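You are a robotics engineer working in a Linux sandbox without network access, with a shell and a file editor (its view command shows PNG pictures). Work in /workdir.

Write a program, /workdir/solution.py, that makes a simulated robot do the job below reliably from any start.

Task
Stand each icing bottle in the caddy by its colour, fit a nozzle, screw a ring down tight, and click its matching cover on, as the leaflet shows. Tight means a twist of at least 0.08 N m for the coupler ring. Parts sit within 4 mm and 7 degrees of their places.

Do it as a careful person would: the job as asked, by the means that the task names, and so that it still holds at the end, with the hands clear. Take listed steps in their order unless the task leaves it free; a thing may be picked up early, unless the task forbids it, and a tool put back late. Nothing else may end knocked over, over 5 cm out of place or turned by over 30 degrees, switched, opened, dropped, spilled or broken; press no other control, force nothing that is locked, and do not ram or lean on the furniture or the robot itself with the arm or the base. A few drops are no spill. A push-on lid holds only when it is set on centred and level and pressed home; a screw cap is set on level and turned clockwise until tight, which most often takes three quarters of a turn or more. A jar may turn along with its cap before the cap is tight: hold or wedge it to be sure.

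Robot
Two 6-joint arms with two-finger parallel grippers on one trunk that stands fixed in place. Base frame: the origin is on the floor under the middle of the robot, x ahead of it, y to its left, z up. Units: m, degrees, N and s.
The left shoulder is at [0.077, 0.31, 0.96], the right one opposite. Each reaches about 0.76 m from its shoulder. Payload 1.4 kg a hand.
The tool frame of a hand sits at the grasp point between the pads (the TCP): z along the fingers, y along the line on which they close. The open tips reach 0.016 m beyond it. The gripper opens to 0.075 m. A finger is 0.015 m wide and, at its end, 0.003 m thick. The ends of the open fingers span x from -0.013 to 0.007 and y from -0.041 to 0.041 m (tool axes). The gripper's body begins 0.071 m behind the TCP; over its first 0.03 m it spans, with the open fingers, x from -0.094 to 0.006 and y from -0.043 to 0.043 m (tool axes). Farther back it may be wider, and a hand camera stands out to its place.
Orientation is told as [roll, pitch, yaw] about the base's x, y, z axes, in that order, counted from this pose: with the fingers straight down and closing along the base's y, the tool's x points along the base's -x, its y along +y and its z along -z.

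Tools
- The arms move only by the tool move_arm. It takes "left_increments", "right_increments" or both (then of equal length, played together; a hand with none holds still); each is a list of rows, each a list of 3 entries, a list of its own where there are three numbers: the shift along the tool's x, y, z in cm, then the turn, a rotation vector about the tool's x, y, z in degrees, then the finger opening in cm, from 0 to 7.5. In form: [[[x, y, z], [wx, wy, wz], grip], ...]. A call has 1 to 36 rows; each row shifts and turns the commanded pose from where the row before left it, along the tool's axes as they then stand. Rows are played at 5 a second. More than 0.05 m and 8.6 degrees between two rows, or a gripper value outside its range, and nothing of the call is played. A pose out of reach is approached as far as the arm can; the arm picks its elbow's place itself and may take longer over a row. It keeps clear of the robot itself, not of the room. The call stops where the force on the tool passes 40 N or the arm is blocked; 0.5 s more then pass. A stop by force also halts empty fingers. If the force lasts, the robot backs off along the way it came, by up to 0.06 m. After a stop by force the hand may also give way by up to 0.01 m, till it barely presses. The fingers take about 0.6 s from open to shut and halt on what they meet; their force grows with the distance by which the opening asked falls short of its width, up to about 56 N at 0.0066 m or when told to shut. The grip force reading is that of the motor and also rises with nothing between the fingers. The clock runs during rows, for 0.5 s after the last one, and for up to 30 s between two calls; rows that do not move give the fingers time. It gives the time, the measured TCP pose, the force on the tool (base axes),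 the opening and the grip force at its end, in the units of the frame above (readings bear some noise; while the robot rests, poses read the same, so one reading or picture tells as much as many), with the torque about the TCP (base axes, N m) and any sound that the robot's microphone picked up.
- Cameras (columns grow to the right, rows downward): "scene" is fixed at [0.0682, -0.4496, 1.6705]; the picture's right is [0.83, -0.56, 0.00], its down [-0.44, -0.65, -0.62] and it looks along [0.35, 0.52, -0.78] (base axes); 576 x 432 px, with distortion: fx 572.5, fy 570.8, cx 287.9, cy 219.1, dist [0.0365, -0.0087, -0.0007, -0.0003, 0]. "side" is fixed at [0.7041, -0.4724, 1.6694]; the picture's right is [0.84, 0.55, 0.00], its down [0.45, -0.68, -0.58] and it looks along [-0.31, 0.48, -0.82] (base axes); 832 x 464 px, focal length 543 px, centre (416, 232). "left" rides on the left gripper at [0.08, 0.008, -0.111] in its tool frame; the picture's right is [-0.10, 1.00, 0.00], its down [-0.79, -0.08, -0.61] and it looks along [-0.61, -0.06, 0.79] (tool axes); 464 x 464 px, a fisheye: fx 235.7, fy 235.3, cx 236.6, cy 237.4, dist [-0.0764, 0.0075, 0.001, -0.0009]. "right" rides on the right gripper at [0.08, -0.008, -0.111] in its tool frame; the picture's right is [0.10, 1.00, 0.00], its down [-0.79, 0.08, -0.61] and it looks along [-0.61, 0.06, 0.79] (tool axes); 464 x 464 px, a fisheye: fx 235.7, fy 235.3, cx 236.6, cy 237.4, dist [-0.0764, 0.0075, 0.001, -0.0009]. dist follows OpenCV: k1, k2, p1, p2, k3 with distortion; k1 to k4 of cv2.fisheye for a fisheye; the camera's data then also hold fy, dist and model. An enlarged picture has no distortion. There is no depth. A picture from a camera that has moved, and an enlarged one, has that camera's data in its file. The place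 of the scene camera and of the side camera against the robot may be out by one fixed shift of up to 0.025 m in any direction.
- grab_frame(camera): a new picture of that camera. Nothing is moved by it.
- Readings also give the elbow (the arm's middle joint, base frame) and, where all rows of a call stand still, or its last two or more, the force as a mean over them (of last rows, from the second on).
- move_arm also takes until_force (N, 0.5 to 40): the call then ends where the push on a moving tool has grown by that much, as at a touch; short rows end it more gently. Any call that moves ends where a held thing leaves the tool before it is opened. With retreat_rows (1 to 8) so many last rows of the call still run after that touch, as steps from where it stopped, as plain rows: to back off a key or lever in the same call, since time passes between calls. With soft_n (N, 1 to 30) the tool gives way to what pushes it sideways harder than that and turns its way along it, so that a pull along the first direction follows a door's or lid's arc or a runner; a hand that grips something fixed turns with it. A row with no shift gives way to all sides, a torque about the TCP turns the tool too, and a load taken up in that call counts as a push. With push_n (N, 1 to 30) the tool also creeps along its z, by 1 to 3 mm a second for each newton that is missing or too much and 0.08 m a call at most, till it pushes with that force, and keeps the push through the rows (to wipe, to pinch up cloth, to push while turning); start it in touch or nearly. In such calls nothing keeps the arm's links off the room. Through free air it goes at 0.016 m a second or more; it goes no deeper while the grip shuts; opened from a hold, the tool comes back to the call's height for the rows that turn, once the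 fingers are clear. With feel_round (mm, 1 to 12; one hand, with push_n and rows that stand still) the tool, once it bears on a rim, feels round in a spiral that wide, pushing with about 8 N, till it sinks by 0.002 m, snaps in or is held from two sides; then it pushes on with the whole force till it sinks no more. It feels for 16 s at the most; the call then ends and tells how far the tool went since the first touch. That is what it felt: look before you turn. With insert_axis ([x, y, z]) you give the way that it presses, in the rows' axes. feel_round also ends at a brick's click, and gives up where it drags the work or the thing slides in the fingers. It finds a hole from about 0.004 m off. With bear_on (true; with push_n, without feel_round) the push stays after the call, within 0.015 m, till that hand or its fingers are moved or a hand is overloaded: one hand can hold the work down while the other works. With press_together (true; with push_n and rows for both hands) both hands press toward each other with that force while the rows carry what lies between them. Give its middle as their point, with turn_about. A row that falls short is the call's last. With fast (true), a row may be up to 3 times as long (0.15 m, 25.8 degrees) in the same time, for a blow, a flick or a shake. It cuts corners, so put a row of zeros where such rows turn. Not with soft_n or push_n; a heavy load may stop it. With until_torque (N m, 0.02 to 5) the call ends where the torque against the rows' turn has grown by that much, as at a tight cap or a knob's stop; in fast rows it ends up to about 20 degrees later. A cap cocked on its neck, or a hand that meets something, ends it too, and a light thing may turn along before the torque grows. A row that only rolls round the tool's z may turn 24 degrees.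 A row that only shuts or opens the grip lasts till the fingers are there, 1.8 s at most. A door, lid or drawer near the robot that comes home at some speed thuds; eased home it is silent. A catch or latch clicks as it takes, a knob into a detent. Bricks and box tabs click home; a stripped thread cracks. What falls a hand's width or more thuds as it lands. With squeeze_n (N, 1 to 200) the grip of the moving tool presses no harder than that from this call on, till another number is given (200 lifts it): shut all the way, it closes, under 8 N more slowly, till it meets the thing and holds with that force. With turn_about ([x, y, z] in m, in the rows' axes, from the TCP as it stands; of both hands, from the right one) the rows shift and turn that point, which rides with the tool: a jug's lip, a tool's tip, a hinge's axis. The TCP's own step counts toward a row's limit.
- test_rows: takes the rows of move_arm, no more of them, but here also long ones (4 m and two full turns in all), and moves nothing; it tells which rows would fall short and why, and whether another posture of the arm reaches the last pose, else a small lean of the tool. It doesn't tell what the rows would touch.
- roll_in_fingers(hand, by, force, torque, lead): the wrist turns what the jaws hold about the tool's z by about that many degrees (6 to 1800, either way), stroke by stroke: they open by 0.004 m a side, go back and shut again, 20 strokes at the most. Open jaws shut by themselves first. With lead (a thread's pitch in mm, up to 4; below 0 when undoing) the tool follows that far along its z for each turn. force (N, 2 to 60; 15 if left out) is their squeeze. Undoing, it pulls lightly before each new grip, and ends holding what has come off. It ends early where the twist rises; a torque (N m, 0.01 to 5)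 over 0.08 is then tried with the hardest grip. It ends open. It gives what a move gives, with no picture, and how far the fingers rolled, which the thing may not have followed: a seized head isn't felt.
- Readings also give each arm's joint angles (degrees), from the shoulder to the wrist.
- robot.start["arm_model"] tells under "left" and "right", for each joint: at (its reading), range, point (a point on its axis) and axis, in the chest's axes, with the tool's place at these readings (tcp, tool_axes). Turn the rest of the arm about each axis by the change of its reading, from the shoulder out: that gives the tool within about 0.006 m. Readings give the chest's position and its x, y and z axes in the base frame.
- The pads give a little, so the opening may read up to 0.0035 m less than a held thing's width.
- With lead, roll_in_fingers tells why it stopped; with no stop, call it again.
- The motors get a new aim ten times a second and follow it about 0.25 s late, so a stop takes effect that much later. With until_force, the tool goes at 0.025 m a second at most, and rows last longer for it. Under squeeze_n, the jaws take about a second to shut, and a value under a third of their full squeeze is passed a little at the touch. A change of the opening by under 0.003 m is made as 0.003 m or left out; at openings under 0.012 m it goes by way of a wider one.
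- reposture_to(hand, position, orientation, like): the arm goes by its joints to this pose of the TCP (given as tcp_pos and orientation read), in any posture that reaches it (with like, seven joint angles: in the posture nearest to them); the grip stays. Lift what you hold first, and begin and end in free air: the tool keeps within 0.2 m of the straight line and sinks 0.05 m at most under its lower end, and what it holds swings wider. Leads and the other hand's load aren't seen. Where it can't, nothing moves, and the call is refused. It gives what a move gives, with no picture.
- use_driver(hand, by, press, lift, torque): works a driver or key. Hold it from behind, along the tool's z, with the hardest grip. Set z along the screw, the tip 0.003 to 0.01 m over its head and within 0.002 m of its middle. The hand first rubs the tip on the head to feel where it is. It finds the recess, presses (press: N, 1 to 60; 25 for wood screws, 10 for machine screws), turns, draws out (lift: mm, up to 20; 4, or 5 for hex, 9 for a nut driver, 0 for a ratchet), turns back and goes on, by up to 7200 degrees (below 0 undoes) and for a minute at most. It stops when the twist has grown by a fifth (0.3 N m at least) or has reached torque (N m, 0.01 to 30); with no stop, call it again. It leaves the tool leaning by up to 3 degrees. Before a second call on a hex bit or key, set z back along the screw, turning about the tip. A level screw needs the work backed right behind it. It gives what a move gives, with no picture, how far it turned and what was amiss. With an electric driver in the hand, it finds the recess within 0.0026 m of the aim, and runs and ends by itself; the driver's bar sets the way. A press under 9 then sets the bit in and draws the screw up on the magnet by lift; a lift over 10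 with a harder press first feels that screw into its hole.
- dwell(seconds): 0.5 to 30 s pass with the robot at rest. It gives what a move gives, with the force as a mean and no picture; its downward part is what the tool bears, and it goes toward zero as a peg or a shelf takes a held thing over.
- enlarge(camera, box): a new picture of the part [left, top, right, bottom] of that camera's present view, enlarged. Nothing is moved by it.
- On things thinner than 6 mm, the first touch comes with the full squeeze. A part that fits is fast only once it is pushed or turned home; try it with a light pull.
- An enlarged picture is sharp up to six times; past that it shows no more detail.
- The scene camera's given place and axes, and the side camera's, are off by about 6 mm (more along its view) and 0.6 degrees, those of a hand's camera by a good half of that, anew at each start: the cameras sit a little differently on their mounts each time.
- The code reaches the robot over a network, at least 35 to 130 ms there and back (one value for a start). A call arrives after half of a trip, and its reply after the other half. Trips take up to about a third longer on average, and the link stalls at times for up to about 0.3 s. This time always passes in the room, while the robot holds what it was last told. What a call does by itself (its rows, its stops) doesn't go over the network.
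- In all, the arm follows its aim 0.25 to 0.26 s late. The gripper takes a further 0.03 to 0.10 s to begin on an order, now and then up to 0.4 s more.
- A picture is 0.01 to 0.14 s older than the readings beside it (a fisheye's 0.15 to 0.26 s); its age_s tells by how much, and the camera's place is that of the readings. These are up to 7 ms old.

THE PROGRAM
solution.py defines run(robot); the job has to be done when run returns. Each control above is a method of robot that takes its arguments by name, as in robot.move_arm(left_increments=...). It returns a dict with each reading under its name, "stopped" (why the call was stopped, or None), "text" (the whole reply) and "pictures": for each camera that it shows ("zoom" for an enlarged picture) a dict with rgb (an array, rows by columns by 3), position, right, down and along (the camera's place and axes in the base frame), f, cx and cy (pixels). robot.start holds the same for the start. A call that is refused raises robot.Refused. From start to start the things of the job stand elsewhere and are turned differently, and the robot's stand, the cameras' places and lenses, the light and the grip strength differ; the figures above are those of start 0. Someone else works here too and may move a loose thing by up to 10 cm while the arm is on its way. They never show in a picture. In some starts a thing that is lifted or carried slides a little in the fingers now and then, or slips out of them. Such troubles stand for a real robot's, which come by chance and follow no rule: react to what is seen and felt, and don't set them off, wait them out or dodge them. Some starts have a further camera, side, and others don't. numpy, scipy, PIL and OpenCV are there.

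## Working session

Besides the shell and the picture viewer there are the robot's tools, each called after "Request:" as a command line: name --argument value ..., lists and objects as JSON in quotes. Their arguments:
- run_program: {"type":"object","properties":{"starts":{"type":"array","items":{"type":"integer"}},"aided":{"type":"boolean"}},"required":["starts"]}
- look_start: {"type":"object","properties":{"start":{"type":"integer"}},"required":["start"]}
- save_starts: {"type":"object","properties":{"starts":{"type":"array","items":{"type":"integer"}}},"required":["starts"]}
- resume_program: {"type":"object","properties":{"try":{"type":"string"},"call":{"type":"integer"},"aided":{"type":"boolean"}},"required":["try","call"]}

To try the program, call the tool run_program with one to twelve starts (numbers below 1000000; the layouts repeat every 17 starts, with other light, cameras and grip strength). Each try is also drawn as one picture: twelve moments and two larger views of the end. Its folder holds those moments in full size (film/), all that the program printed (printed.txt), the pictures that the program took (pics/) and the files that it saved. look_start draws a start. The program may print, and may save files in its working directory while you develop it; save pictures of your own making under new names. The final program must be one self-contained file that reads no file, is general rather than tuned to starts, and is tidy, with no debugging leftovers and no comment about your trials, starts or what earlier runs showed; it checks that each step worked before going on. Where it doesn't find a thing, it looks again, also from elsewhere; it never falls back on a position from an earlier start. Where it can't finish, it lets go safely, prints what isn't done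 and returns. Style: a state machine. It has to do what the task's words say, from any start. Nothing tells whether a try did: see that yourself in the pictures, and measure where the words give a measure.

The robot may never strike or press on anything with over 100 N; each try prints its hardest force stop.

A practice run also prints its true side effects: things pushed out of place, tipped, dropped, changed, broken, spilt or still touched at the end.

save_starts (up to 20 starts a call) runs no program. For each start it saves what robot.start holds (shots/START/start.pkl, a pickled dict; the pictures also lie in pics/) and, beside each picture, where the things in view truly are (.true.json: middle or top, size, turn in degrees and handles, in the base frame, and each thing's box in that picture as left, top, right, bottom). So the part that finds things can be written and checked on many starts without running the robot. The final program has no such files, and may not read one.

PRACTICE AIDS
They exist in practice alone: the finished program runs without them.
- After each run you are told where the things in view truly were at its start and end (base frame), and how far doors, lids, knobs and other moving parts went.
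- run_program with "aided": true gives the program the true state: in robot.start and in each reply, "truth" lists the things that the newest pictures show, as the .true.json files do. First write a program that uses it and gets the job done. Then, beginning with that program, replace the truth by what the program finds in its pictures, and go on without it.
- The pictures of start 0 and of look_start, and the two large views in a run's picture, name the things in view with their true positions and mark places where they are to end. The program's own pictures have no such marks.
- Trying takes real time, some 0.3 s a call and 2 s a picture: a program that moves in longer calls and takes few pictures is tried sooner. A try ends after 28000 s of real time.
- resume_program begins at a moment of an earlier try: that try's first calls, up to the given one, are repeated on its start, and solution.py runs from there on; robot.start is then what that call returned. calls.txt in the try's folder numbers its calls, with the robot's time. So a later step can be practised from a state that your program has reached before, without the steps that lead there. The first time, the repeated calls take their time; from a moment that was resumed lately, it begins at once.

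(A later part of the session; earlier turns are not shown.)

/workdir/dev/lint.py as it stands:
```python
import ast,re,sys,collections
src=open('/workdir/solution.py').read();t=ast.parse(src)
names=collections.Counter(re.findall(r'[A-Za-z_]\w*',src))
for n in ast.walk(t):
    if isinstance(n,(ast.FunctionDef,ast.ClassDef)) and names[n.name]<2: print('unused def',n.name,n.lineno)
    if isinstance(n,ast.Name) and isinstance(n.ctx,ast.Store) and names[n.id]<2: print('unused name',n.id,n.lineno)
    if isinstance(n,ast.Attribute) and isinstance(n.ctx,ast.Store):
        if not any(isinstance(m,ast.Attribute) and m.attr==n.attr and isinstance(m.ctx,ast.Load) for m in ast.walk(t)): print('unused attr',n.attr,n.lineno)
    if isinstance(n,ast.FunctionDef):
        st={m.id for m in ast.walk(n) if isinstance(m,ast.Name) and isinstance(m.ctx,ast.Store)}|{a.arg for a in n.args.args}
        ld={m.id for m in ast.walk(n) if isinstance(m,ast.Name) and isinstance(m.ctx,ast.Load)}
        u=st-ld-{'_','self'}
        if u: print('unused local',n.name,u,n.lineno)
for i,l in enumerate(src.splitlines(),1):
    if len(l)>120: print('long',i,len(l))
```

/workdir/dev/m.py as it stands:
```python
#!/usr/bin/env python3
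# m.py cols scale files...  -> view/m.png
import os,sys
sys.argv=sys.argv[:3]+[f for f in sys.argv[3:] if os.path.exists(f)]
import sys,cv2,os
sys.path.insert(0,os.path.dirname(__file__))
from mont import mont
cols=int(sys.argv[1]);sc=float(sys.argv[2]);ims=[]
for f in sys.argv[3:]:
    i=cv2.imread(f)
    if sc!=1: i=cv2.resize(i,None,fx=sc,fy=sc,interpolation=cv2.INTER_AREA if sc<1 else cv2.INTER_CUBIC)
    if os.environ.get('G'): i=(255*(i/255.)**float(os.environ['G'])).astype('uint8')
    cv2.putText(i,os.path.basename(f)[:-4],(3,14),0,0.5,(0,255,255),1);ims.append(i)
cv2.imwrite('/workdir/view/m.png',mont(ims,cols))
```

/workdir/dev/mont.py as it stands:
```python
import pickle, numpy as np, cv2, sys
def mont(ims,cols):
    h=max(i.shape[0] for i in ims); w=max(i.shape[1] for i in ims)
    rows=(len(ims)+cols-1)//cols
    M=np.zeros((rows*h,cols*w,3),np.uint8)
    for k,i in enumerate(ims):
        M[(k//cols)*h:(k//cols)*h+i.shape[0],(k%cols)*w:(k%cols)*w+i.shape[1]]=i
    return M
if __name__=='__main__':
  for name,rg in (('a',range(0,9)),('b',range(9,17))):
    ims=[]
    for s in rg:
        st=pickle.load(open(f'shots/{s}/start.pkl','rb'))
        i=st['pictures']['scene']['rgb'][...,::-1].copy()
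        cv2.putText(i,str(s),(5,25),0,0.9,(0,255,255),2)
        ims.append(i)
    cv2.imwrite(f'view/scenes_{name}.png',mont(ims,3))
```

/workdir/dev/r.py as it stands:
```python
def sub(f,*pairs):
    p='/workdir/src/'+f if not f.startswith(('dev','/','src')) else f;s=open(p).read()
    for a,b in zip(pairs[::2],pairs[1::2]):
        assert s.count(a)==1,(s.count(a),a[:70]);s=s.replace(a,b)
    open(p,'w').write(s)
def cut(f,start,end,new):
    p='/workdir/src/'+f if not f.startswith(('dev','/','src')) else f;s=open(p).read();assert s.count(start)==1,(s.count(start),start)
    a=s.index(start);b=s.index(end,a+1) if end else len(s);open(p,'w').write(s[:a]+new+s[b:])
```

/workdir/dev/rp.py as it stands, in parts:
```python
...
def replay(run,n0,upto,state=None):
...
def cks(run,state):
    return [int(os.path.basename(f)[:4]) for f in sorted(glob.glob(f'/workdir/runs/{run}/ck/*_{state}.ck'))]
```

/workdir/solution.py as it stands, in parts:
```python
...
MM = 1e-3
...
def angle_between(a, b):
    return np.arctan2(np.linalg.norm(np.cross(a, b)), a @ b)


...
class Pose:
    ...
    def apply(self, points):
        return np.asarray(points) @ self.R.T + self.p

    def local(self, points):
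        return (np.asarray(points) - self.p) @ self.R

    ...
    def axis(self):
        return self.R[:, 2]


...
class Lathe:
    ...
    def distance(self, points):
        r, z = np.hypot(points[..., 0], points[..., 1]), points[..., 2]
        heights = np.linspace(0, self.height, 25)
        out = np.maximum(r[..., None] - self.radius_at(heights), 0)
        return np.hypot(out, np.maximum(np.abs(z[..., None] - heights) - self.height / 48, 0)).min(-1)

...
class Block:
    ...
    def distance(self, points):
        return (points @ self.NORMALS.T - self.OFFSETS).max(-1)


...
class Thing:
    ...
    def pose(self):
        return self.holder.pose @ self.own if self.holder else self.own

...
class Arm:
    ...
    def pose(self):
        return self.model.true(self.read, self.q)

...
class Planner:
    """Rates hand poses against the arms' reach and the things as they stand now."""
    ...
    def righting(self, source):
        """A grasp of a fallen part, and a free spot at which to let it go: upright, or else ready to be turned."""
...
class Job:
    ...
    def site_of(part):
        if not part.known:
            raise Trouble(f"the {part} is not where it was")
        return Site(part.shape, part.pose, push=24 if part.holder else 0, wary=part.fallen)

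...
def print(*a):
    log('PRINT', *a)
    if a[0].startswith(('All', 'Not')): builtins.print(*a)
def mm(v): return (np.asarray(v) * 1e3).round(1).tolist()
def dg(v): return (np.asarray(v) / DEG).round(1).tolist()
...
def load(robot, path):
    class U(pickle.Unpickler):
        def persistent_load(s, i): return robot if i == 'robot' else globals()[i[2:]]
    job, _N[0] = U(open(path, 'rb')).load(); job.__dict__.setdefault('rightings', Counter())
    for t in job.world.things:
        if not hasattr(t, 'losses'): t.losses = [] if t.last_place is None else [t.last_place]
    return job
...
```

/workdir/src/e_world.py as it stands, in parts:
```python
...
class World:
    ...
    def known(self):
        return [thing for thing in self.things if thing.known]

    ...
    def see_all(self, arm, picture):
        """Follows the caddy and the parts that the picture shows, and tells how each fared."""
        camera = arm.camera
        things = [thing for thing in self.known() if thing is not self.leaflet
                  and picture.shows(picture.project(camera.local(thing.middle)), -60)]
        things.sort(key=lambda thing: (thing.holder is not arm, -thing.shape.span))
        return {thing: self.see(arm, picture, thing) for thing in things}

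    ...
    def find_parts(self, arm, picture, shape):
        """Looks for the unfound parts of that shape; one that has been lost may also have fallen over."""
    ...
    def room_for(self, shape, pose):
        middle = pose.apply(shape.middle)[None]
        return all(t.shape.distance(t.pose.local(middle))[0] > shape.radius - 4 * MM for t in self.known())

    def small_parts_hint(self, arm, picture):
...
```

View /workdir/view/m.png

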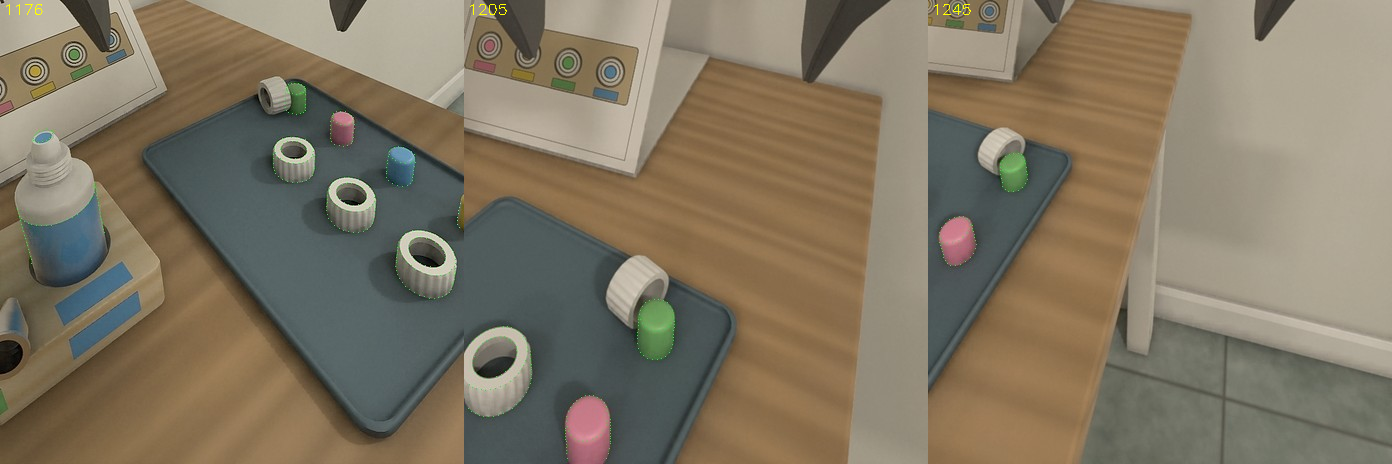

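```bash
cd /workdir && python3 - <<'EOF'
import sys; sys.path.insert(0,'dev')
from r import *
sub('e_world.py','''        middle = pose.apply(shape.middle)[None]
        return all(t.shape.distance(t.pose.local(middle))[0] > shape.radius - 4 * MM for t in self.known())''',
'''        middle = pose.apply(shape.middle)[None]
        half = shape.radius if abs(pose.axis[2]) > 0.5 else min(shape.radius, shape.height / 2)
        return all(t.shape.distance(t.pose.local(middle))[0] > half - 4 * MM for t in self.known())''')
EOF
cat > dev/t1.py <<'EOF'
from rp import *
r='033_start141';a=[c for c in cks(r,'search') if c<1176][-1]
job=S.load(object(),glob.glob(f'/workdir/runs/{r}/ck/{a:04d}_search.ck')[0])
for n,job,arm,pic in replay(r,a,1206,'search'):
    w=job.world
    if n in (1176,1205):
        w.see_all(arm,pic);w.find_parts(arm,pic,S.RING)
        print(n,[(S.mm(p.middle),S.dg(S.angle_between(S.UP,p.pose.axis))) for p in w.parts if p.shape is S.RING and p.known and p.fallen])
    else: w.see_all(arm,pic)
for p in w.parts:
    if p.known and p.fallen:
        g,s=S.Planner(w,job.AMPLE_MARGIN).righting(job.site_of(p));print(p,g and (g.arm.side,S.dg(g.tilt),S.dg(s.lean)))
EOF
(cd dev && timeout 500 python3 t1.py 2>&1 | tail -n 8); python3 dev/build.py && python3 dev/lint.py; sed -n 1,40p solution.py; grep -n -i "debug\|truth\|start [0-9]\|run 0\|open(" solution.py
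```

```text
1176 [([544.0, -137.5, 758.4], 90.4)]
1205 [([544.0, -137.5, 758.3], 90.1)]
ring None
2240 lines
unused def __matmul__ 88
unused local edges {'eye'} 433
unused local edges {'eye'} 460
unused local edges {'eye'} 488
unused def __str__ 830
"""Fits four icing bottles: each into its caddy hole, then a nozzle, a tight ring and its own cover.

The hand cameras find every thing by fitting its outline to the picture. One Kalman filter keeps the things'
poses together with the arms' errors, a planner picks arm and grasp for each move, and the state machine in
Job does the leaflet's steps in order, checking each by sight, grip width, force, torque or sound.
"""
from collections import Counter, defaultdict

import cv2
import numpy as np
from scipy.spatial.transform import Rotation

MM = 1e-3
DEG = np.pi / 180
UP = np.array([0.0, 0.0, 1.0])
TABLE_Z = 0.740
TRAY_Z = 0.744
WORK_AREA = np.array([[0.08, -0.62], [0.84, 0.68]])
FINGERS_DOWN = np.diag([-1.0, 1.0, -1.0])
PINCH = np.array([-1, 0, 12]) * MM      # where the pads meet a part, in the tool frame


# ---------------------------------------------------------------- geometry

def rot(vector):
    return cv2.Rodrigues(np.asarray(vector, float))[0]


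def rotvec(matrix):
    return Rotation.from_matrix(matrix).as_rotvec()


def unit(v):
    v = np.asarray(v, float)
    return v / (np.linalg.norm(v, axis=-1, keepdims=True) + 1e-12)


def skew(v):
    return np.array([[0, -v[2], v[1]], [v[2], 0, -v[0]], [-v[1], v[0], 0]])
```

```bash
cd /workdir && cp solution.py keep/final_v2.py && rm -rf keep/src_v2 && cp -r src keep/src_v2
```

```text
(no output)
```

Request:
run_program --starts '[300,301,302,303,304,305,306,307,308,309,310,311]'

```text
start 300: the program ran to its end; ended at 1725 s after 1342 calls; force stops 0; side effects: none; picture: runs/034_start300/film.png
truly, at the start (base frame, m): bottle caddy middle [0.514, 0.105, 0.754], turned -92.0 degrees; pink icing bottle middle [0.331, 0.486, 0.787], turned -109.0 degrees; piping nozzle middle [0.324, -0.091, 0.76], turned -90.0 degrees; yellow icing bottle middle [0.4, 0.165, 0.787], turned -131.0 degrees; piping nozzle middle [0.375, -0.092, 0.76], turned -90.0 degrees; green icing bottle middle [0.369, 0.282, 0.787], turned -180.0 degrees; piping nozzle middle [0.426, -0.092, 0.76], turned -90.0 degrees; blue icing bottle middle [0.504, 0.41, 0.787], turned -91.0 degrees; piping nozzle middle [0.477, -0.092, 0.76], turned -90.0 degrees; coupler ring middle [0.323, -0.141, 0.752], turned -90.0 degrees; pink nozzle cover middle [0.425, -0.192, 0.754], turned -90.0 degrees; coupler ring middle [0.374, -0.142, 0.752], turned -90.0 degrees; yellow nozzle cover middle [0.323, -0.191, 0.754], turned -90.0 degrees; coupler ring middle [0.425, -0.142, 0.752], turned -90.0 degrees; green nozzle cover middle [0.476, -0.192, 0.754], turned -90.0 degrees; coupler ring middle [0.476, -0.142, 0.752], turned -90.0 degrees
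truly, at the end (base frame, m): bottle caddy middle [0.515, 0.105, 0.754], turned -92.0 degrees; pink icing bottle middle [0.517, 0.205, 0.795], turned 100.0 degrees; piping nozzle middle [0.51, 0.005, 0.848], turned -122.0 degrees; yellow icing bottle middle [0.514, 0.137, 0.795], turned 151.0 degrees; piping nozzle middle [0.515, 0.073, 0.848], turned -112.0 degrees; green icing bottle middle [0.515, 0.073, 0.795], turned 108.0 degrees; piping nozzle middle [0.514, 0.137, 0.848], turned -120.0 degrees; blue icing bottle middle [0.51, 0.005, 0.795], turned -179.0 degrees; piping nozzle middle [0.516, 0.205, 0.848], turned -164.0 degrees; coupler ring middle [0.51, 0.005, 0.83], turned 49.0 degrees; pink nozzle cover middle [0.516, 0.205, 0.863], turned -50.0 degrees; coupler ring middle [0.515, 0.073, 0.83], turned 68.0 degrees; yellow nozzle cover middle [0.514, 0.137, 0.863], turned -46.0 degrees; coupler ring middle [0.514, 0.137, 0.83], turned 60.0 degrees; green nozzle cover middle [0.515, 0.073, 0.863], turned -65.0 degrees; coupler ring middle [0.517, 0.205, 0.83], turned 19.0 degrees
carry: the yellow bottle is not between the fingers
fetch: the ring is not where it was
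All four bottles are fitted.

start 301: the program ran to its end; ended at 1710 s after 1356 calls; force stops 0; side effects: none; picture: runs/034_start301/film.png
truly, at the start (base frame, m): bottle caddy middle [0.436, 0.073, 0.754], turned -72.0 degrees; pink icing bottle middle [0.457, 0.421, 0.787], turned -57.0 degrees; piping nozzle middle [0.325, -0.128, 0.76], turned -93.0 degrees; yellow icing bottle middle [0.431, 0.257, 0.787], turned -110.0 degrees; piping nozzle middle [0.376, -0.131, 0.76], turned -93.0 degrees; green icing bottle middle [0.305, 0.181, 0.787], turned -124.0 degrees; piping nozzle middle [0.427, -0.133, 0.76], turned -93.0 degrees; blue icing bottle middle [0.547, 0.353, 0.787], turned -88.0 degrees; piping nozzle middle [0.478, -0.136, 0.76], turned -93.0 degrees; coupler ring middle [0.323, -0.178, 0.752], turned -93.0 degrees; pink nozzle cover middle [0.422, -0.233, 0.754], turned -93.0 degrees; coupler ring middle [0.374, -0.181, 0.752], turned -93.0 degrees; yellow nozzle cover middle [0.32, -0.228, 0.754], turned -93.0 degrees; coupler ring middle [0.425, -0.183, 0.752], turned -93.0 degrees; green nozzle cover middle [0.473, -0.236, 0.754], turned -93.0 degrees; coupler ring middle [0.475, -0.186, 0.752], turned -93.0 degrees
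truly, at the end (base frame, m): bottle caddy middle [0.435, 0.074, 0.754], turned -73.0 degrees; pink icing bottle middle [0.405, 0.168, 0.795], turned -148.0 degrees; piping nozzle middle [0.464, -0.019, 0.848], turned -118.0 degrees; yellow icing bottle middle [0.424, 0.107, 0.795], turned 177.0 degrees; piping nozzle middle [0.444, 0.042, 0.848], turned -129.0 degrees; green icing bottle middle [0.444, 0.042, 0.795], turned 162.0 degrees; piping nozzle middle [0.424, 0.106, 0.848], turned -119.0 degrees; blue icing bottle middle [0.464, -0.019, 0.795], turned -180.0 degrees; piping nozzle middle [0.405, 0.167, 0.848], turned -118.0 degrees; coupler ring middle [0.464, -0.019, 0.83], turned 64.0 degrees; pink nozzle cover middle [0.405, 0.167, 0.863], turned -51.0 degrees; coupler ring middle [0.444, 0.042, 0.83], turned 55.0 degrees; yellow nozzle cover middle [0.424, 0.106, 0.863], turned -56.0 degrees; coupler ring middle [0.424, 0.107, 0.83], turned 66.0 degrees; green nozzle cover middle [0.444, 0.042, 0.863], turned -60.0 degrees; coupler ring middle [0.405, 0.168, 0.83], turned 73.0 degrees
All four bottles are fitted.

start 302: the program ran to its end; ended at 1644 s after 1298 calls; force stops 0; side effects: none; picture: runs/034_start302/film.png
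truly, at the start (base frame, m): bottle caddy middle [0.401, -0.05, 0.754], turned -79.0 degrees; pink icing bottle middle [0.318, 0.202, 0.787], turned -137.0 degrees; piping nozzle middle [0.33, -0.274, 0.76], turned -94.0 degrees; yellow icing bottle middle [0.43, 0.133, 0.787], turned -124.0 degrees; piping nozzle middle [0.381, -0.278, 0.76], turned -94.0 degrees; green icing bottle middle [0.288, 0.135, 0.787], turned -162.0 degrees; piping nozzle middle [0.432, -0.282, 0.76], turned -94.0 degrees; blue icing bottle middle [0.432, 0.292, 0.787], turned 21.0 degrees; piping nozzle middle [0.483, -0.286, 0.76], turned -94.0 degrees; coupler ring middle [0.327, -0.324, 0.752], turned -94.0 degrees; pink nozzle cover middle [0.425, -0.382, 0.754], turned -94.0 degrees; coupler ring middle [0.377, -0.328, 0.752], turned -94.0 degrees; yellow nozzle cover middle [0.323, -0.374, 0.754], turned -94.0 degrees; coupler ring middle [0.428, -0.332, 0.752], turned -94.0 degrees; green nozzle cover middle [0.475, -0.385, 0.754], turned -94.0 degrees; coupler ring middle [0.479, -0.335, 0.752], turned -94.0 degrees
truly, at the end (base frame, m): bottle caddy middle [0.399, -0.049, 0.754], turned -80.0 degrees; pink icing bottle middle [0.381, 0.048, 0.795], turned 152.0 degrees; piping nozzle middle [0.416, -0.148, 0.848], turned -127.0 degrees; yellow icing bottle middle [0.392, -0.016, 0.795], turned 171.0 degrees; piping nozzle middle [0.405, -0.082, 0.848], turned -123.0 degrees; green icing bottle middle [0.404, -0.082, 0.795], turned 108.0 degrees; piping nozzle middle [0.392, -0.016, 0.848], turned -102.0 degrees; blue icing bottle middle [0.416, -0.148, 0.795], turned -82.0 degrees; piping nozzle middle [0.381, 0.048, 0.848], turned -99.0 degrees; coupler ring middle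 [0.416, -0.148, 0.83], turned 62.0 degrees; pink nozzle cover middle [0.381, 0.048, 0.863], turned -27.0 degrees; coupler ring middle [0.404, -0.082, 0.83], turned 64.0 degrees; yellow nozzle cover middle [0.392, -0.016, 0.863], turned -37.0 degrees; coupler ring middle [0.392, -0.016, 0.83], turned 87.0 degrees; green nozzle cover middle [0.405, -0.082, 0.863], turned -48.0 degrees; coupler ring middle [0.381, 0.048, 0.83], turned 86.0 degrees
All four bottles are fitted.

start 303: the program ran to its end; ended at 1853 s after 1388 calls; force stops 0; side effects: none; picture: runs/034_start303/film.png
truly, at the start (base frame, m): bottle caddy middle [0.495, 0.028, 0.754], turned -83.0 degrees; pink icing bottle middle [0.409, 0.343, 0.787], turned 18.0 degrees; piping nozzle middle [0.309, -0.223, 0.76], turned -88.0 degrees; yellow icing bottle middle [0.473, 0.324, 0.787], turned 83.0 degrees; piping nozzle middle [0.36, -0.222, 0.76], turned -88.0 degrees; green icing bottle middle [0.308, 0.18, 0.787], turned 178.0 degrees; piping nozzle middle [0.411, -0.22, 0.76], turned -88.0 degrees; blue icing bottle middle [0.626, 0.321, 0.787], turned -163.0 degrees; piping nozzle middle [0.462, -0.219, 0.76], turned -88.0 degrees; coupler ring middle [0.31, -0.273, 0.752], turned -88.0 degrees; pink nozzle cover middle [0.413, -0.32, 0.754], turned -88.0 degrees; coupler ring middle [0.361, -0.272, 0.752], turned -88.0 degrees; yellow nozzle cover middle [0.311, -0.323, 0.754], turned -88.0 degrees; coupler ring middle [0.412, -0.27, 0.752], turned -88.0 degrees; green nozzle cover middle [0.464, -0.319, 0.754], turned -88.0 degrees; coupler ring middle [0.463, -0.269, 0.752], turned -88.0 degrees
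truly, at the end (base frame, m): bottle caddy middle [0.497, 0.029, 0.754], turned -83.0 degrees; pink icing bottle middle [0.485, 0.127, 0.795], turned -107.0 degrees; piping nozzle middle [0.508, -0.069, 0.848], turned -107.0 degrees; yellow icing bottle middle [0.493, 0.062, 0.795], turned -44.0 degrees; piping nozzle middle [0.5, -0.005, 0.848], turned -123.0 degrees; green icing bottle middle [0.5, -0.005, 0.795], turned 90.0 degrees; piping nozzle middle [0.492, 0.062, 0.848], turned -155.0 degrees; blue icing bottle middle [0.508, -0.069, 0.795], turned 107.0 degrees; piping nozzle middle [0.484, 0.127, 0.848], turned -148.0 degrees; coupler ring middle [0.508, -0.069, 0.83], turned 71.0 degrees; pink nozzle cover middle [0.484, 0.127, 0.863], turned -40.0 degrees; coupler ring middle [0.5, -0.005, 0.83], turned 61.0 degrees; yellow nozzle cover middle [0.492, 0.062, 0.863], turned -90.0 degrees; coupler ring middle [0.493, 0.062, 0.83], turned 32.0 degrees; green nozzle cover middle [0.5, -0.005, 0.863], turned -52.0 degrees; coupler ring middle [0.485, 0.127, 0.83], turned 36.0 degrees
lower: the ring is held up 5 mm over its place
All four bottles are fitted.

start 304: the program ran to its end; ended at 1800 s after 1428 calls; force stops 0; side effects: none; picture: runs/034_start304/film.png
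truly, at the start (base frame, m): bottle caddy middle [0.513, 0.039, 0.754], turned -95.0 degrees; pink icing bottle middle [0.49, 0.313, 0.787], turned -46.0 degrees; piping nozzle middle [0.321, -0.183, 0.76], turned -78.0 degrees; yellow icing bottle middle [0.476, 0.251, 0.787], turned -176.0 degrees; piping nozzle middle [0.371, -0.173, 0.76], turned -78.0 degrees; green icing bottle middle [0.393, 0.329, 0.787], turned 22.0 degrees; piping nozzle middle [0.421, -0.162, 0.76], turned -78.0 degrees; blue icing bottle middle [0.604, 0.463, 0.787], turned 160.0 degrees; piping nozzle middle [0.471, -0.152, 0.76], turned -78.0 degrees; coupler ring middle [0.332, -0.232, 0.752], turned -78.0 degrees; pink nozzle cover middle [0.442, -0.26, 0.754], turned -78.0 degrees; coupler ring middle [0.382, -0.222, 0.752], turned -78.0 degrees; yellow nozzle cover middle [0.342, -0.281, 0.754], turned -78.0 degrees; coupler ring middle [0.432, -0.211, 0.752], turned -78.0 degrees; green nozzle cover middle [0.492, -0.25, 0.754], turned -78.0 degrees; coupler ring middle [0.481, -0.201, 0.752], turned -78.0 degrees
truly, at the end (base frame, m): bottle caddy middle [0.515, 0.039, 0.754], turned -95.0 degrees; pink icing bottle middle [0.523, 0.137, 0.795], turned -120.0 degrees; piping nozzle middle [0.507, -0.059, 0.848], turned -120.0 degrees; yellow icing bottle middle [0.519, 0.071, 0.795], turned 111.0 degrees; piping nozzle middle [0.511, 0.007, 0.848], turned -110.0 degrees; green icing bottle middle [0.511, 0.007, 0.795], turned -59.0 degrees; piping nozzle middle [0.519, 0.071, 0.848], turned -103.0 degrees; blue icing bottle middle [0.507, -0.059, 0.795], turned 74.0 degrees; piping nozzle middle [0.523, 0.137, 0.848], turned -109.0 degrees; coupler ring middle [0.507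, -0.059, 0.83], turned 69.0 degrees; pink nozzle cover middle [0.523, 0.137, 0.863], turned -42.0 degrees; coupler ring middle [0.511, 0.007, 0.83], turned 56.0 degrees; yellow nozzle cover middle [0.519, 0.071, 0.863], turned -40.0 degrees; coupler ring middle [0.519, 0.071, 0.83], turned 75.0 degrees; green nozzle cover middle [0.511, 0.007, 0.863], turned -29.0 degrees; coupler ring middle [0.523, 0.137, 0.83], turned 95.0 degrees
lower: the ring is held up 4 mm over its place
carry: things have moved where the green cover is to go
All four bottles are fitted.

start 305: the program ran to its end; ended at 1692 s after 1360 calls; force stops 0; side effects: none; picture: runs/034_start305/film.png
truly, at the start (base frame, m): bottle caddy middle [0.392, 0.05, 0.754], turned 62.0 degrees; pink icing bottle middle [0.321, 0.37, 0.787], turned 145.0 degrees; piping nozzle middle [0.284, -0.141, 0.76], turned -105.0 degrees; yellow icing bottle middle [0.43, 0.325, 0.787], turned -174.0 degrees; piping nozzle middle [0.334, -0.154, 0.76], turned -105.0 degrees; green icing bottle middle [0.384, 0.247, 0.787], turned -101.0 degrees; piping nozzle middle [0.383, -0.167, 0.76], turned -105.0 degrees; blue icing bottle middle [0.553, 0.338, 0.787], turned 108.0 degrees; piping nozzle middle [0.433, -0.18, 0.76], turned -105.0 degrees; coupler ring middle [0.272, -0.19, 0.752], turned -105.0 degrees; pink nozzle cover middle [0.358, -0.264, 0.754], turned -105.0 degrees; coupler ring middle [0.321, -0.202, 0.752], turned -105.0 degrees; yellow nozzle cover middle [0.259, -0.238, 0.754], turned -105.0 degrees; coupler ring middle [0.371, -0.215, 0.752], turned -105.0 degrees; green nozzle cover middle [0.407, -0.276, 0.754], turned -105.0 degrees; coupler ring middle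 [0.42, -0.228, 0.752], turned -105.0 degrees
truly, at the end (base frame, m): bottle caddy middle [0.392, 0.051, 0.754], turned 62.0 degrees; pink icing bottle middle [0.347, -0.035, 0.795], turned 29.0 degrees; piping nozzle middle [0.347, -0.035, 0.848], turned -144.0 degrees; yellow icing bottle middle [0.377, 0.021, 0.795], turned 100.0 degrees; piping nozzle middle [0.377, 0.02, 0.848], turned -132.0 degrees; green icing bottle middle [0.407, 0.081, 0.795], turned -167.0 degrees; piping nozzle middle [0.407, 0.081, 0.848], turned -112.0 degrees; blue icing bottle middle [0.439, 0.137, 0.795], turned 33.0 degrees; piping nozzle middle [0.44, 0.137, 0.848], turned -130.0 degrees; coupler ring middle [0.347, -0.035, 0.83], turned 41.0 degrees; pink nozzle cover middle [0.347, -0.035, 0.863], turned -66.0 degrees; coupler ring middle [0.377, 0.021, 0.83], turned 56.0 degrees; yellow nozzle cover middle [0.377, 0.02, 0.863], turned -76.0 degrees; coupler ring middle [0.407, 0.081, 0.83], turned 66.0 degrees; green nozzle cover middle [0.407, 0.081, 0.863], turned -60.0 degrees; coupler ring middle [0.439, 0.137, 0.83], turned 72.0 degrees
All four bottles are fitted.

start 306: the program ran to its end; ended at 1828 s after 1434 calls; force stops 0; side effects: none; picture: runs/034_start306/film.png
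truly, at the start (base frame, m): bottle caddy middle [0.505, 0.102, 0.754], turned 66.0 degrees; pink icing bottle middle [0.522, 0.415, 0.787], turned 156.0 degrees; piping nozzle middle [0.419, -0.138, 0.76], turned -91.0 degrees; yellow icing bottle middle [0.505, 0.334, 0.787], turned 104.0 degrees; piping nozzle middle [0.47, -0.138, 0.76], turned -91.0 degrees; green icing bottle middle [0.417, 0.399, 0.787], turned -15.0 degrees; piping nozzle middle [0.521, -0.139, 0.76], turned -91.0 degrees; blue icing bottle middle [0.554, 0.484, 0.787], turned -73.0 degrees; piping nozzle middle [0.572, -0.14, 0.76], turned -91.0 degrees; coupler ring middle [0.418, -0.188, 0.752], turned -91.0 degrees; pink nozzle cover middle [0.52, -0.239, 0.754], turned -91.0 degrees; coupler ring middle [0.469, -0.188, 0.752], turned -91.0 degrees; yellow nozzle cover middle [0.418, -0.238, 0.754], turned -91.0 degrees; coupler ring middle [0.52, -0.189, 0.752], turned -91.0 degrees; green nozzle cover middle [0.571, -0.24, 0.754], turned -91.0 degrees; coupler ring middle [0.571, -0.19, 0.752], turned -91.0 degrees
truly, at the end (base frame, m): bottle caddy middle [0.504, 0.104, 0.754], turned 66.0 degrees; pink icing bottle middle [0.462, 0.013, 0.795], turned 54.0 degrees; piping nozzle middle [0.462, 0.013, 0.848], turned -127.0 degrees; yellow icing bottle middle [0.49, 0.076, 0.795], turned 21.0 degrees; piping nozzle middle [0.489, 0.075, 0.848], turned -118.0 degrees; green icing bottle middle [0.517, 0.133, 0.795], turned -112.0 degrees; piping nozzle middle [0.543, 0.196, 0.848], turned -142.0 degrees; blue icing bottle middle [0.544, 0.196, 0.795], turned 169.0 degrees; piping nozzle middle [0.517, 0.132, 0.848], turned -146.0 degrees; coupler ring middle [0.462, 0.013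, 0.83], turned 60.0 degrees; pink nozzle cover middle [0.462, 0.013, 0.863], turned -61.0 degrees; coupler ring middle [0.544, 0.196, 0.83], turned 27.0 degrees; yellow nozzle cover middle [0.489, 0.075, 0.863], turned -60.0 degrees; coupler ring middle [0.49, 0.076, 0.83], turned 65.0 degrees; green nozzle cover middle [0.517, 0.132, 0.863], turned -67.0 degrees; coupler ring middle [0.517, 0.133, 0.83], turned 90.0 degrees
fetch: the ring is not where it was
All four bottles are fitted.

start 307: the program ran to its end; ended at 2214 s after 1494 calls; force stops 0; side effects: none; picture: runs/034_start307/film.png
truly, at the start (base frame, m): bottle caddy middle [0.421, 0.088, 0.754], turned -91.0 degrees; pink icing bottle middle [0.246, 0.415, 0.787], turned 135.0 degrees; piping nozzle middle [0.27, -0.102, 0.76], turned -102.0 degrees; yellow icing bottle middle [0.312, 0.24, 0.787], turned 68.0 degrees; piping nozzle middle [0.32, -0.112, 0.76], turned -102.0 degrees; green icing bottle middle [0.209, 0.348, 0.787], turned 68.0 degrees; piping nozzle middle [0.37, -0.123, 0.76], turned -102.0 degrees; blue icing bottle middle [0.379, 0.396, 0.787], turned -51.0 degrees; piping nozzle middle [0.42, -0.134, 0.76], turned -102.0 degrees; coupler ring middle [0.26, -0.151, 0.752], turned -102.0 degrees; pink nozzle cover middle [0.349, -0.221, 0.754], turned -102.0 degrees; coupler ring middle [0.309, -0.161, 0.752], turned -102.0 degrees; yellow nozzle cover middle [0.249, -0.199, 0.754], turned -102.0 degrees; coupler ring middle [0.359, -0.172, 0.752], turned -102.0 degrees; green nozzle cover middle [0.399, -0.232, 0.754], turned -102.0 degrees; coupler ring middle [0.409, -0.183, 0.752], turned -102.0 degrees
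truly, at the end (base frame, m): bottle caddy middle [0.421, 0.089, 0.754], turned -91.0 degrees; pink icing bottle middle [0.424, 0.188, 0.795], turned 38.0 degrees; piping nozzle middle [0.27, -0.102, 0.76], turned -102.0 degrees; yellow icing bottle middle [0.198, 0.018, 0.065], turned 28.0 degrees; piping nozzle middle [0.417, -0.008, 0.848], turned -129.0 degrees; green icing bottle middle [0.422, 0.057, 0.795], turned -1.0 degrees; piping nozzle middle [0.422, 0.057, 0.848], turned -122.0 degrees; blue icing bottle middle [0.418, -0.009, 0.795], turned -153.0 degrees; piping nozzle middle [0.424, 0.187, 0.848], turned -114.0 degrees; coupler ring middle [0.26, -0.151, 0.752], turned -102.0 degrees; pink nozzle cover middle [0.424, 0.187, 0.863], turned -62.0 degrees; coupler ring middle [0.418, -0.009, 0.83], turned 50.0 degrees; yellow nozzle cover middle [0.249, -0.199, 0.754], turned -102.0 degrees; coupler ring middle [0.422, 0.057, 0.83], turned 51.0 degrees; green nozzle cover middle [0.422, 0.057, 0.863], turned -57.0 degrees; coupler ring middle [0.424, 0.188, 0.83], turned 64.0 degrees
carry: the left arm stopped: stopped in row 9 (left hand): the held thing left the tool; the commanded pose is now the measured one
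choose: there is no way to bring a bottle to its place
choose: there is no way to bring a bottle to its place
choose: there is no way to bring a bottle to its place
choose: there is no way to bring a bottle to its place
choose: there is no way to bring a bottle to its place
choose: there is no way to bring a bottle to its place
choose: there is no way to bring a bottle to its place
choose: there is no way to bring a bottle to its place
choose: there is no way to bring a bottle to its place
choose: there is no way to bring a bottle to its place
choose: there is no way to bring a bottle to its place
Not done: bottle of the yellow stack, nozzle of the yellow stack, ring of the yellow stack, cover of the yellow stack

start 308: the program ran to its end; ended at 1902 s after 1474 calls; force stops 0; side effects: none; picture: runs/034_start308/film.png
truly, at the start (base frame, m): bottle caddy middle [0.542, 0.113, 0.754], turned -85.0 degrees; pink icing bottle middle [0.356, 0.444, 0.787], turned 150.0 degrees; piping nozzle middle [0.462, -0.129, 0.76], turned -72.0 degrees; yellow icing bottle middle [0.449, 0.282, 0.787], turned -168.0 degrees; piping nozzle middle [0.511, -0.114, 0.76], turned -72.0 degrees; green icing bottle middle [0.405, 0.204, 0.787], turned 80.0 degrees; piping nozzle middle [0.559, -0.098, 0.76], turned -72.0 degrees; blue icing bottle middle [0.453, 0.412, 0.787], turned 97.0 degrees; piping nozzle middle [0.608, -0.082, 0.76], turned -72.0 degrees; coupler ring middle [0.477, -0.177, 0.752], turned -72.0 degrees; pink nozzle cover middle [0.59, -0.193, 0.754], turned -72.0 degrees; coupler ring middle [0.526, -0.161, 0.752], turned -72.0 degrees; yellow nozzle cover middle [0.493, -0.224, 0.754], turned -72.0 degrees; coupler ring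 middle [0.575, -0.146, 0.752], turned -72.0 degrees; green nozzle cover middle [0.638, -0.178, 0.754], turned -72.0 degrees; coupler ring middle [0.623, -0.13, 0.752], turned -72.0 degrees
truly, at the end (base frame, m): bottle caddy middle [0.544, 0.114, 0.754], turned -84.0 degrees; pink icing bottle middle [0.536, 0.213, 0.795], turned 69.0 degrees; piping nozzle middle [0.553, 0.014, 0.848], turned -108.0 degrees; yellow icing bottle middle [0.54, 0.147, 0.795], turned 130.0 degrees; piping nozzle middle [0.548, 0.082, 0.848], turned -88.0 degrees; green icing bottle middle [0.547, 0.081, 0.795], turned 26.0 degrees; piping nozzle middle [0.536, 0.213, 0.848], turned -99.0 degrees; blue icing bottle middle [0.553, 0.014, 0.795], turned -18.0 degrees; piping nozzle middle [0.54, 0.147, 0.848], turned -74.0 degrees; coupler ring middle [0.553, 0.014, 0.83], turned 71.0 degrees; pink nozzle cover middle [0.536, 0.213, 0.863], turned -1.0 degrees; coupler ring middle [0.536, 0.213, 0.83], turned 110.0 degrees; yellow nozzle cover middle [0.54, 0.147, 0.863], turned -8.0 degrees; coupler ring middle [0.547, 0.081, 0.83], turned 85.0 degrees; green nozzle cover middle [0.548, 0.082, 0.863], turned -45.0 degrees; coupler ring middle [0.54, 0.147, 0.83], turned 102.0 degrees
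lower: the ring is held up 4 mm over its place
All four bottles are fitted.

start 309: the program ran to its end; ended at 2025 s after 1519 calls; force stops 0; side effects: none; picture: runs/034_start309/film.png
truly, at the start (base frame, m): bottle caddy middle [0.482, 0.063, 0.754], turned -75.0 degrees; pink icing bottle middle [0.329, 0.368, 0.787], turned -178.0 degrees; piping nozzle middle [0.372, -0.166, 0.76], turned -97.0 degrees; yellow icing bottle middle [0.378, 0.251, 0.787], turned -86.0 degrees; piping nozzle middle [0.423, -0.172, 0.76], turned -97.0 degrees; green icing bottle middle [0.392, 0.382, 0.787], turned 115.0 degrees; piping nozzle middle [0.473, -0.179, 0.76], turned -97.0 degrees; blue icing bottle middle [0.47, 0.249, 0.787], turned 79.0 degrees; piping nozzle middle [0.524, -0.185, 0.76], turned -97.0 degrees; coupler ring middle [0.366, -0.215, 0.752], turned -97.0 degrees; pink nozzle cover middle [0.461, -0.278, 0.754], turned -97.0 degrees; coupler ring middle [0.416, -0.222, 0.752], turned -97.0 degrees; yellow nozzle cover middle [0.359, -0.265, 0.754], turned -97.0 degrees; coupler ring middle [0.467, -0.228, 0.752], turned -97.0 degrees; green nozzle cover middle [0.511, -0.284, 0.754], turned -97.0 degrees; coupler ring middle [0.518, -0.235, 0.752], turned -97.0 degrees
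truly, at the end (base frame, m): bottle caddy middle [0.482, 0.064, 0.754], turned -75.0 degrees; pink icing bottle middle [0.457, 0.159, 0.795], turned 101.0 degrees; piping nozzle middle [0.506, -0.032, 0.848], turned -154.0 degrees; yellow icing bottle middle [0.475, 0.097, 0.795], turned -151.0 degrees; piping nozzle middle [0.492, 0.034, 0.848], turned -124.0 degrees; green icing bottle middle [0.491, 0.033, 0.795], turned 22.0 degrees; piping nozzle middle [0.475, 0.097, 0.848], turned -119.0 degrees; blue icing bottle middle [0.506, -0.033, 0.795], turned -3.0 degrees; piping nozzle middle [0.456, 0.159, 0.848], turned -106.0 degrees; coupler ring middle [0.506, -0.033, 0.83], turned 56.0 degrees; pink nozzle cover middle [0.456, 0.159, 0.863], turned -52.0 degrees; coupler ring middle [0.491, 0.033, 0.83], turned 59.0 degrees; yellow nozzle cover middle [0.475, 0.097, 0.863], turned -62.0 degrees; coupler ring middle [0.475, 0.097, 0.83], turned 71.0 degrees; green nozzle cover middle [0.492, 0.034, 0.863], turned -62.0 degrees; coupler ring middle [0.457, 0.159, 0.83], turned 75.0 degrees
lower: the ring is held up 4 mm over its place
fetch: the ring is not where it was
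lower: the ring is held up 4 mm over its place
carry: things have moved where the blue cover is to go
carry: things have moved where the blue cover is to go
All four bottles are fitted.

start 310: the program ran to its end; ended at 1729 s after 1338 calls; force stops 0; side effects: none; picture: runs/034_start310/film.png
truly, at the start (base frame, m): bottle caddy middle [0.513, -0.008, 0.754], turned -85.0 degrees; pink icing bottle middle [0.509, 0.334, 0.787], turned 8.0 degrees; piping nozzle middle [0.321, -0.206, 0.76], turned -92.0 degrees; yellow icing bottle middle [0.514, 0.191, 0.787], turned 64.0 degrees; piping nozzle middle [0.372, -0.207, 0.76], turned -92.0 degrees; green icing bottle middle [0.383, 0.212, 0.787], turned 92.0 degrees; piping nozzle middle [0.423, -0.209, 0.76], turned -92.0 degrees; blue icing bottle middle [0.535, 0.258, 0.787], turned 146.0 degrees; piping nozzle middle [0.474, -0.21, 0.76], turned -92.0 degrees; coupler ring middle [0.319, -0.256, 0.752], turned -92.0 degrees; pink nozzle cover middle [0.42, -0.309, 0.754], turned -92.0 degrees; coupler ring middle [0.37, -0.257, 0.752], turned -92.0 degrees; yellow nozzle cover middle [0.318, -0.306, 0.754], turned -92.0 degrees; coupler ring middle [0.421, -0.259, 0.752], turned -92.0 degrees; green nozzle cover middle [0.471, -0.31, 0.754], turned -92.0 degrees; coupler ring middle [0.472, -0.26, 0.752], turned -92.0 degrees
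truly, at the end (base frame, m): bottle caddy middle [0.514, -0.008, 0.754], turned -86.0 degrees; pink icing bottle middle [0.508, 0.092, 0.795], turned -69.0 degrees; piping nozzle middle [0.522, -0.107, 0.848], turned -150.0 degrees; yellow icing bottle middle [0.512, 0.026, 0.795], turned -3.0 degrees; piping nozzle middle [0.518, -0.041, 0.848], turned -123.0 degrees; green icing bottle middle [0.518, -0.041, 0.795], turned 18.0 degrees; piping nozzle middle [0.512, 0.026, 0.848], turned -120.0 degrees; blue icing bottle middle [0.523, -0.107, 0.795], turned 89.0 degrees; piping nozzle middle [0.508, 0.092, 0.848], turned -108.0 degrees; coupler ring middle [0.523, -0.107, 0.83], turned 60.0 degrees; pink nozzle cover middle [0.508, 0.092, 0.863], turned -49.0 degrees; coupler ring middle [0.518, -0.041, 0.83], turned 64.0 degrees; yellow nozzle cover middle [0.512, 0.026, 0.863], turned -56.0 degrees; coupler ring middle [0.512, 0.026, 0.83], turned 61.0 degrees; green nozzle cover middle [0.518, -0.041, 0.863], turned -61.0 degrees; coupler ring middle [0.508, 0.092, 0.83], turned 76.0 degrees
All four bottles are fitted.

start 311: the program ran to its end; ended at 1675 s after 1332 calls; force stops 0; side effects: none; picture: runs/034_start311/film.png
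truly, at the start (base frame, m): bottle caddy middle [0.527, 0.159, 0.754], turned -94.0 degrees; pink icing bottle middle [0.484, 0.457, 0.787], turned -160.0 degrees; piping nozzle middle [0.397, -0.031, 0.76], turned -97.0 degrees; yellow icing bottle middle [0.525, 0.378, 0.787], turned -109.0 degrees; piping nozzle middle [0.448, -0.037, 0.76], turned -97.0 degrees; green icing bottle middle [0.38, 0.138, 0.787], turned 165.0 degrees; piping nozzle middle [0.498, -0.043, 0.76], turned -97.0 degrees; blue icing bottle middle [0.694, 0.395, 0.787], turned -10.0 degrees; piping nozzle middle [0.549, -0.049, 0.76], turned -97.0 degrees; coupler ring middle [0.391, -0.081, 0.752], turned -97.0 degrees; pink nozzle cover middle [0.487, -0.142, 0.754], turned -97.0 degrees; coupler ring middle [0.442, -0.087, 0.752], turned -97.0 degrees; yellow nozzle cover middle [0.385, -0.13, 0.754], turned -97.0 degrees; coupler ring middle [0.493, -0.092, 0.752], turned -97.0 degrees; green nozzle cover middle [0.537, -0.148, 0.754], turned -97.0 degrees; coupler ring middle [0.543, -0.098, 0.752], turned -97.0 degrees
truly, at the end (base frame, m): bottle caddy middle [0.527, 0.159, 0.754], turned -94.0 degrees; pink icing bottle middle [0.533, 0.257, 0.795], turned 122.0 degrees; piping nozzle middle [0.519, 0.061, 0.848], turned -123.0 degrees; yellow icing bottle middle [0.528, 0.193, 0.795], turned -178.0 degrees; piping nozzle middle [0.527, 0.127, 0.848], turned -115.0 degrees; green icing bottle middle [0.526, 0.127, 0.795], turned 124.0 degrees; piping nozzle middle [0.528, 0.192, 0.848], turned -116.0 degrees; blue icing bottle middle [0.519, 0.061, 0.795], turned -64.0 degrees; piping nozzle middle [0.532, 0.257, 0.848], turned -114.0 degrees; coupler ring middle [0.519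, 0.061, 0.83], turned 59.0 degrees; pink nozzle cover middle [0.532, 0.257, 0.863], turned -54.0 degrees; coupler ring middle [0.526, 0.127, 0.83], turned 62.0 degrees; yellow nozzle cover middle [0.528, 0.192, 0.863], turned -57.0 degrees; coupler ring middle [0.528, 0.193, 0.83], turned 67.0 degrees; green nozzle cover middle [0.527, 0.127, 0.863], turned -73.0 degrees; coupler ring middle [0.533, 0.257, 0.83], turned 67.0 degrees
All four bottles are fitted.
```

```bash
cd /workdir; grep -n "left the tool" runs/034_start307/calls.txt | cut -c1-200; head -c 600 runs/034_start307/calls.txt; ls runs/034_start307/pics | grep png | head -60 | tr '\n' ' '
```

```text
1 3.0 s move_arm
2 5.4 s move_arm
3 6.4 s dwell
4 6.4 s grab_frame
5 11.3 s move_arm
6 12.4 s dwell
7 12.4 s grab_frame
8 15.6 s move_arm
9 18.4 s move_arm
10 19.4 s dwell
11 19.5 s grab_frame
12 22.4 s move_arm
13 23.4 s dwell
14 23.6 s grab_frame
15 23.8 s enlarge
16 30.1 s move_arm
17 32.0 s move_arm
18 33.1 s dwell
19 33.1 s grab_frame
20 35.0 s move_arm
21 36.0 s dwell
22 36.1 s enlarge
23 37.1 s move_arm
24 38.1 s move_arm
25 39.1 s move_arm
26 40.0 s move_arm
27 41.0 s move_arm
28 41.9 s move_arm
29 42.9 s move_arm
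30 43.9 s dwell
31 44.0 s enlarge
32 44.9 s move_arm
33 45.7 s move_arm
000_left.png 000_right.png 000_scene.png 000_side.png 005_left.png 009_left.png 014_right.png 018_right.png 019_zoom.png 024_left.png 028_zoom.png 038_zoom.png 045_zoom.png 049_left.png 054_zoom.png 055_zoom.png 061_zoom.png 062_zoom.png 077_zoom.png 078_zoom.png 083_left.png 087_zoom.png 097_zoom.png 1009_zoom.png 1010_zoom.png 1026_zoom.png 1027_zoom.png 1045_zoom.png 1046_zoom.png 104_zoom.png 1056_zoom.png 1057_zoom.png 1061_zoom.png 1065_zoom.png 1066_zoom.png 1071_zoom.png 1072_zoom.png 1078_zoom.png 1079_zoom.png 1084_right.png 1088_zoom.png 1089_zoom.png 1094_zoom.png 1095_zoom.png 1106_zoom.png 1107_zoom.png 110_left.png 1118_zoom.png 1119_zoom.png 1123_left.png 1127_zoom.png 1128_zoom.png 1133_zoom.png 1134_zoom.png 1147_zoom.png 1148_zoom.png 114_left.png 1165_zoom.png 1166_zoom.png 1181_zoom.png 
```

View /workdir/runs/034_start307/film.png

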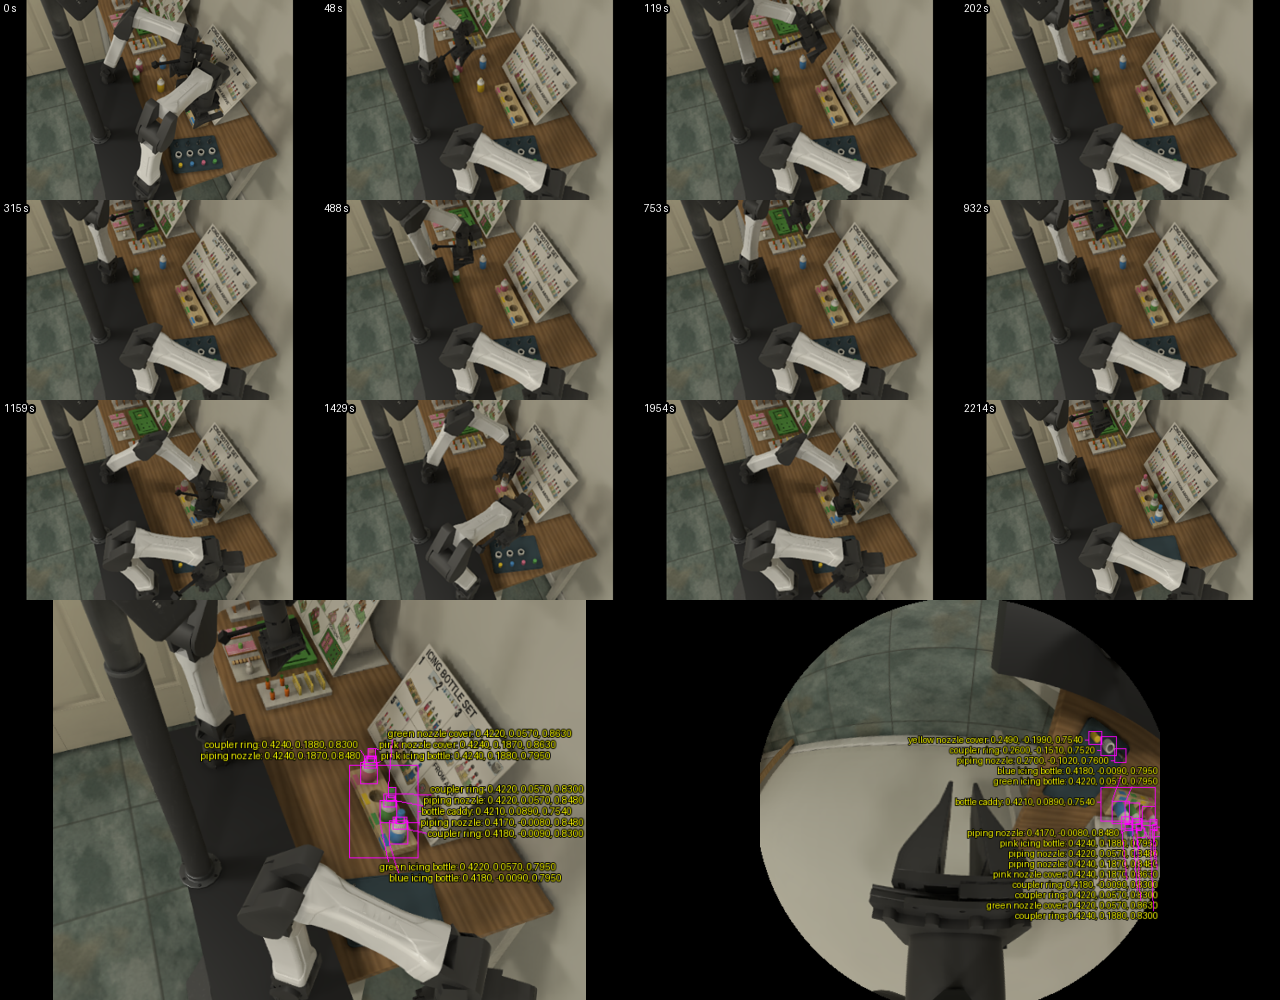

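```bash
cd /workdir && sed -n 76,100p runs/034_start307/calls.txt | tr '\n' ';'; python3 dev/m.py 3 1.0 runs/034_start307/pics/083_left.png runs/034_start307/pics/110_left.png runs/034_start307/pics/114_left.png; for s in 215 222; do grep -h "left the tool\|between the fingers" runs/029_start$s/printed.txt; done; cat runs/034_start300/printed.txt
```

```text
76 91.6 s move_arm;77 92.6 s move_arm;78 93.5 s move_arm;79 94.5 s move_arm;80 95.5 s dwell;81 95.5 s enlarge;82 96.4 s move_arm;83 97.2 s move_arm;84 99.3 s move_arm;85 100.7 s move_arm;86 101.7 s dwell;87 101.7 s enlarge;88 104.6 s move_arm;89 105.4 s move_arm;90 106.9 s move_arm;91 108.0 s dwell;92 108.0 s grab_frame;93 111.8 s move_arm;94 112.8 s dwell;95 112.8 s grab_frame;96 117.6 s move_arm;97 118.6 s dwell;98 118.7 s grab_frame;99 122.9 s move_arm;100 124.0 s dwell;carry: the left arm stopped: stopped in row 7 (left hand): the held thing left the tool; the commanded pose is now the measured one
carry: the left arm stopped: stopped in row 5 (left hand): the held thing left the tool; the commanded pose is now the measured one
carry: the yellow bottle is not between the fingers
fetch: the ring is not where it was
All four bottles are fitted.
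```

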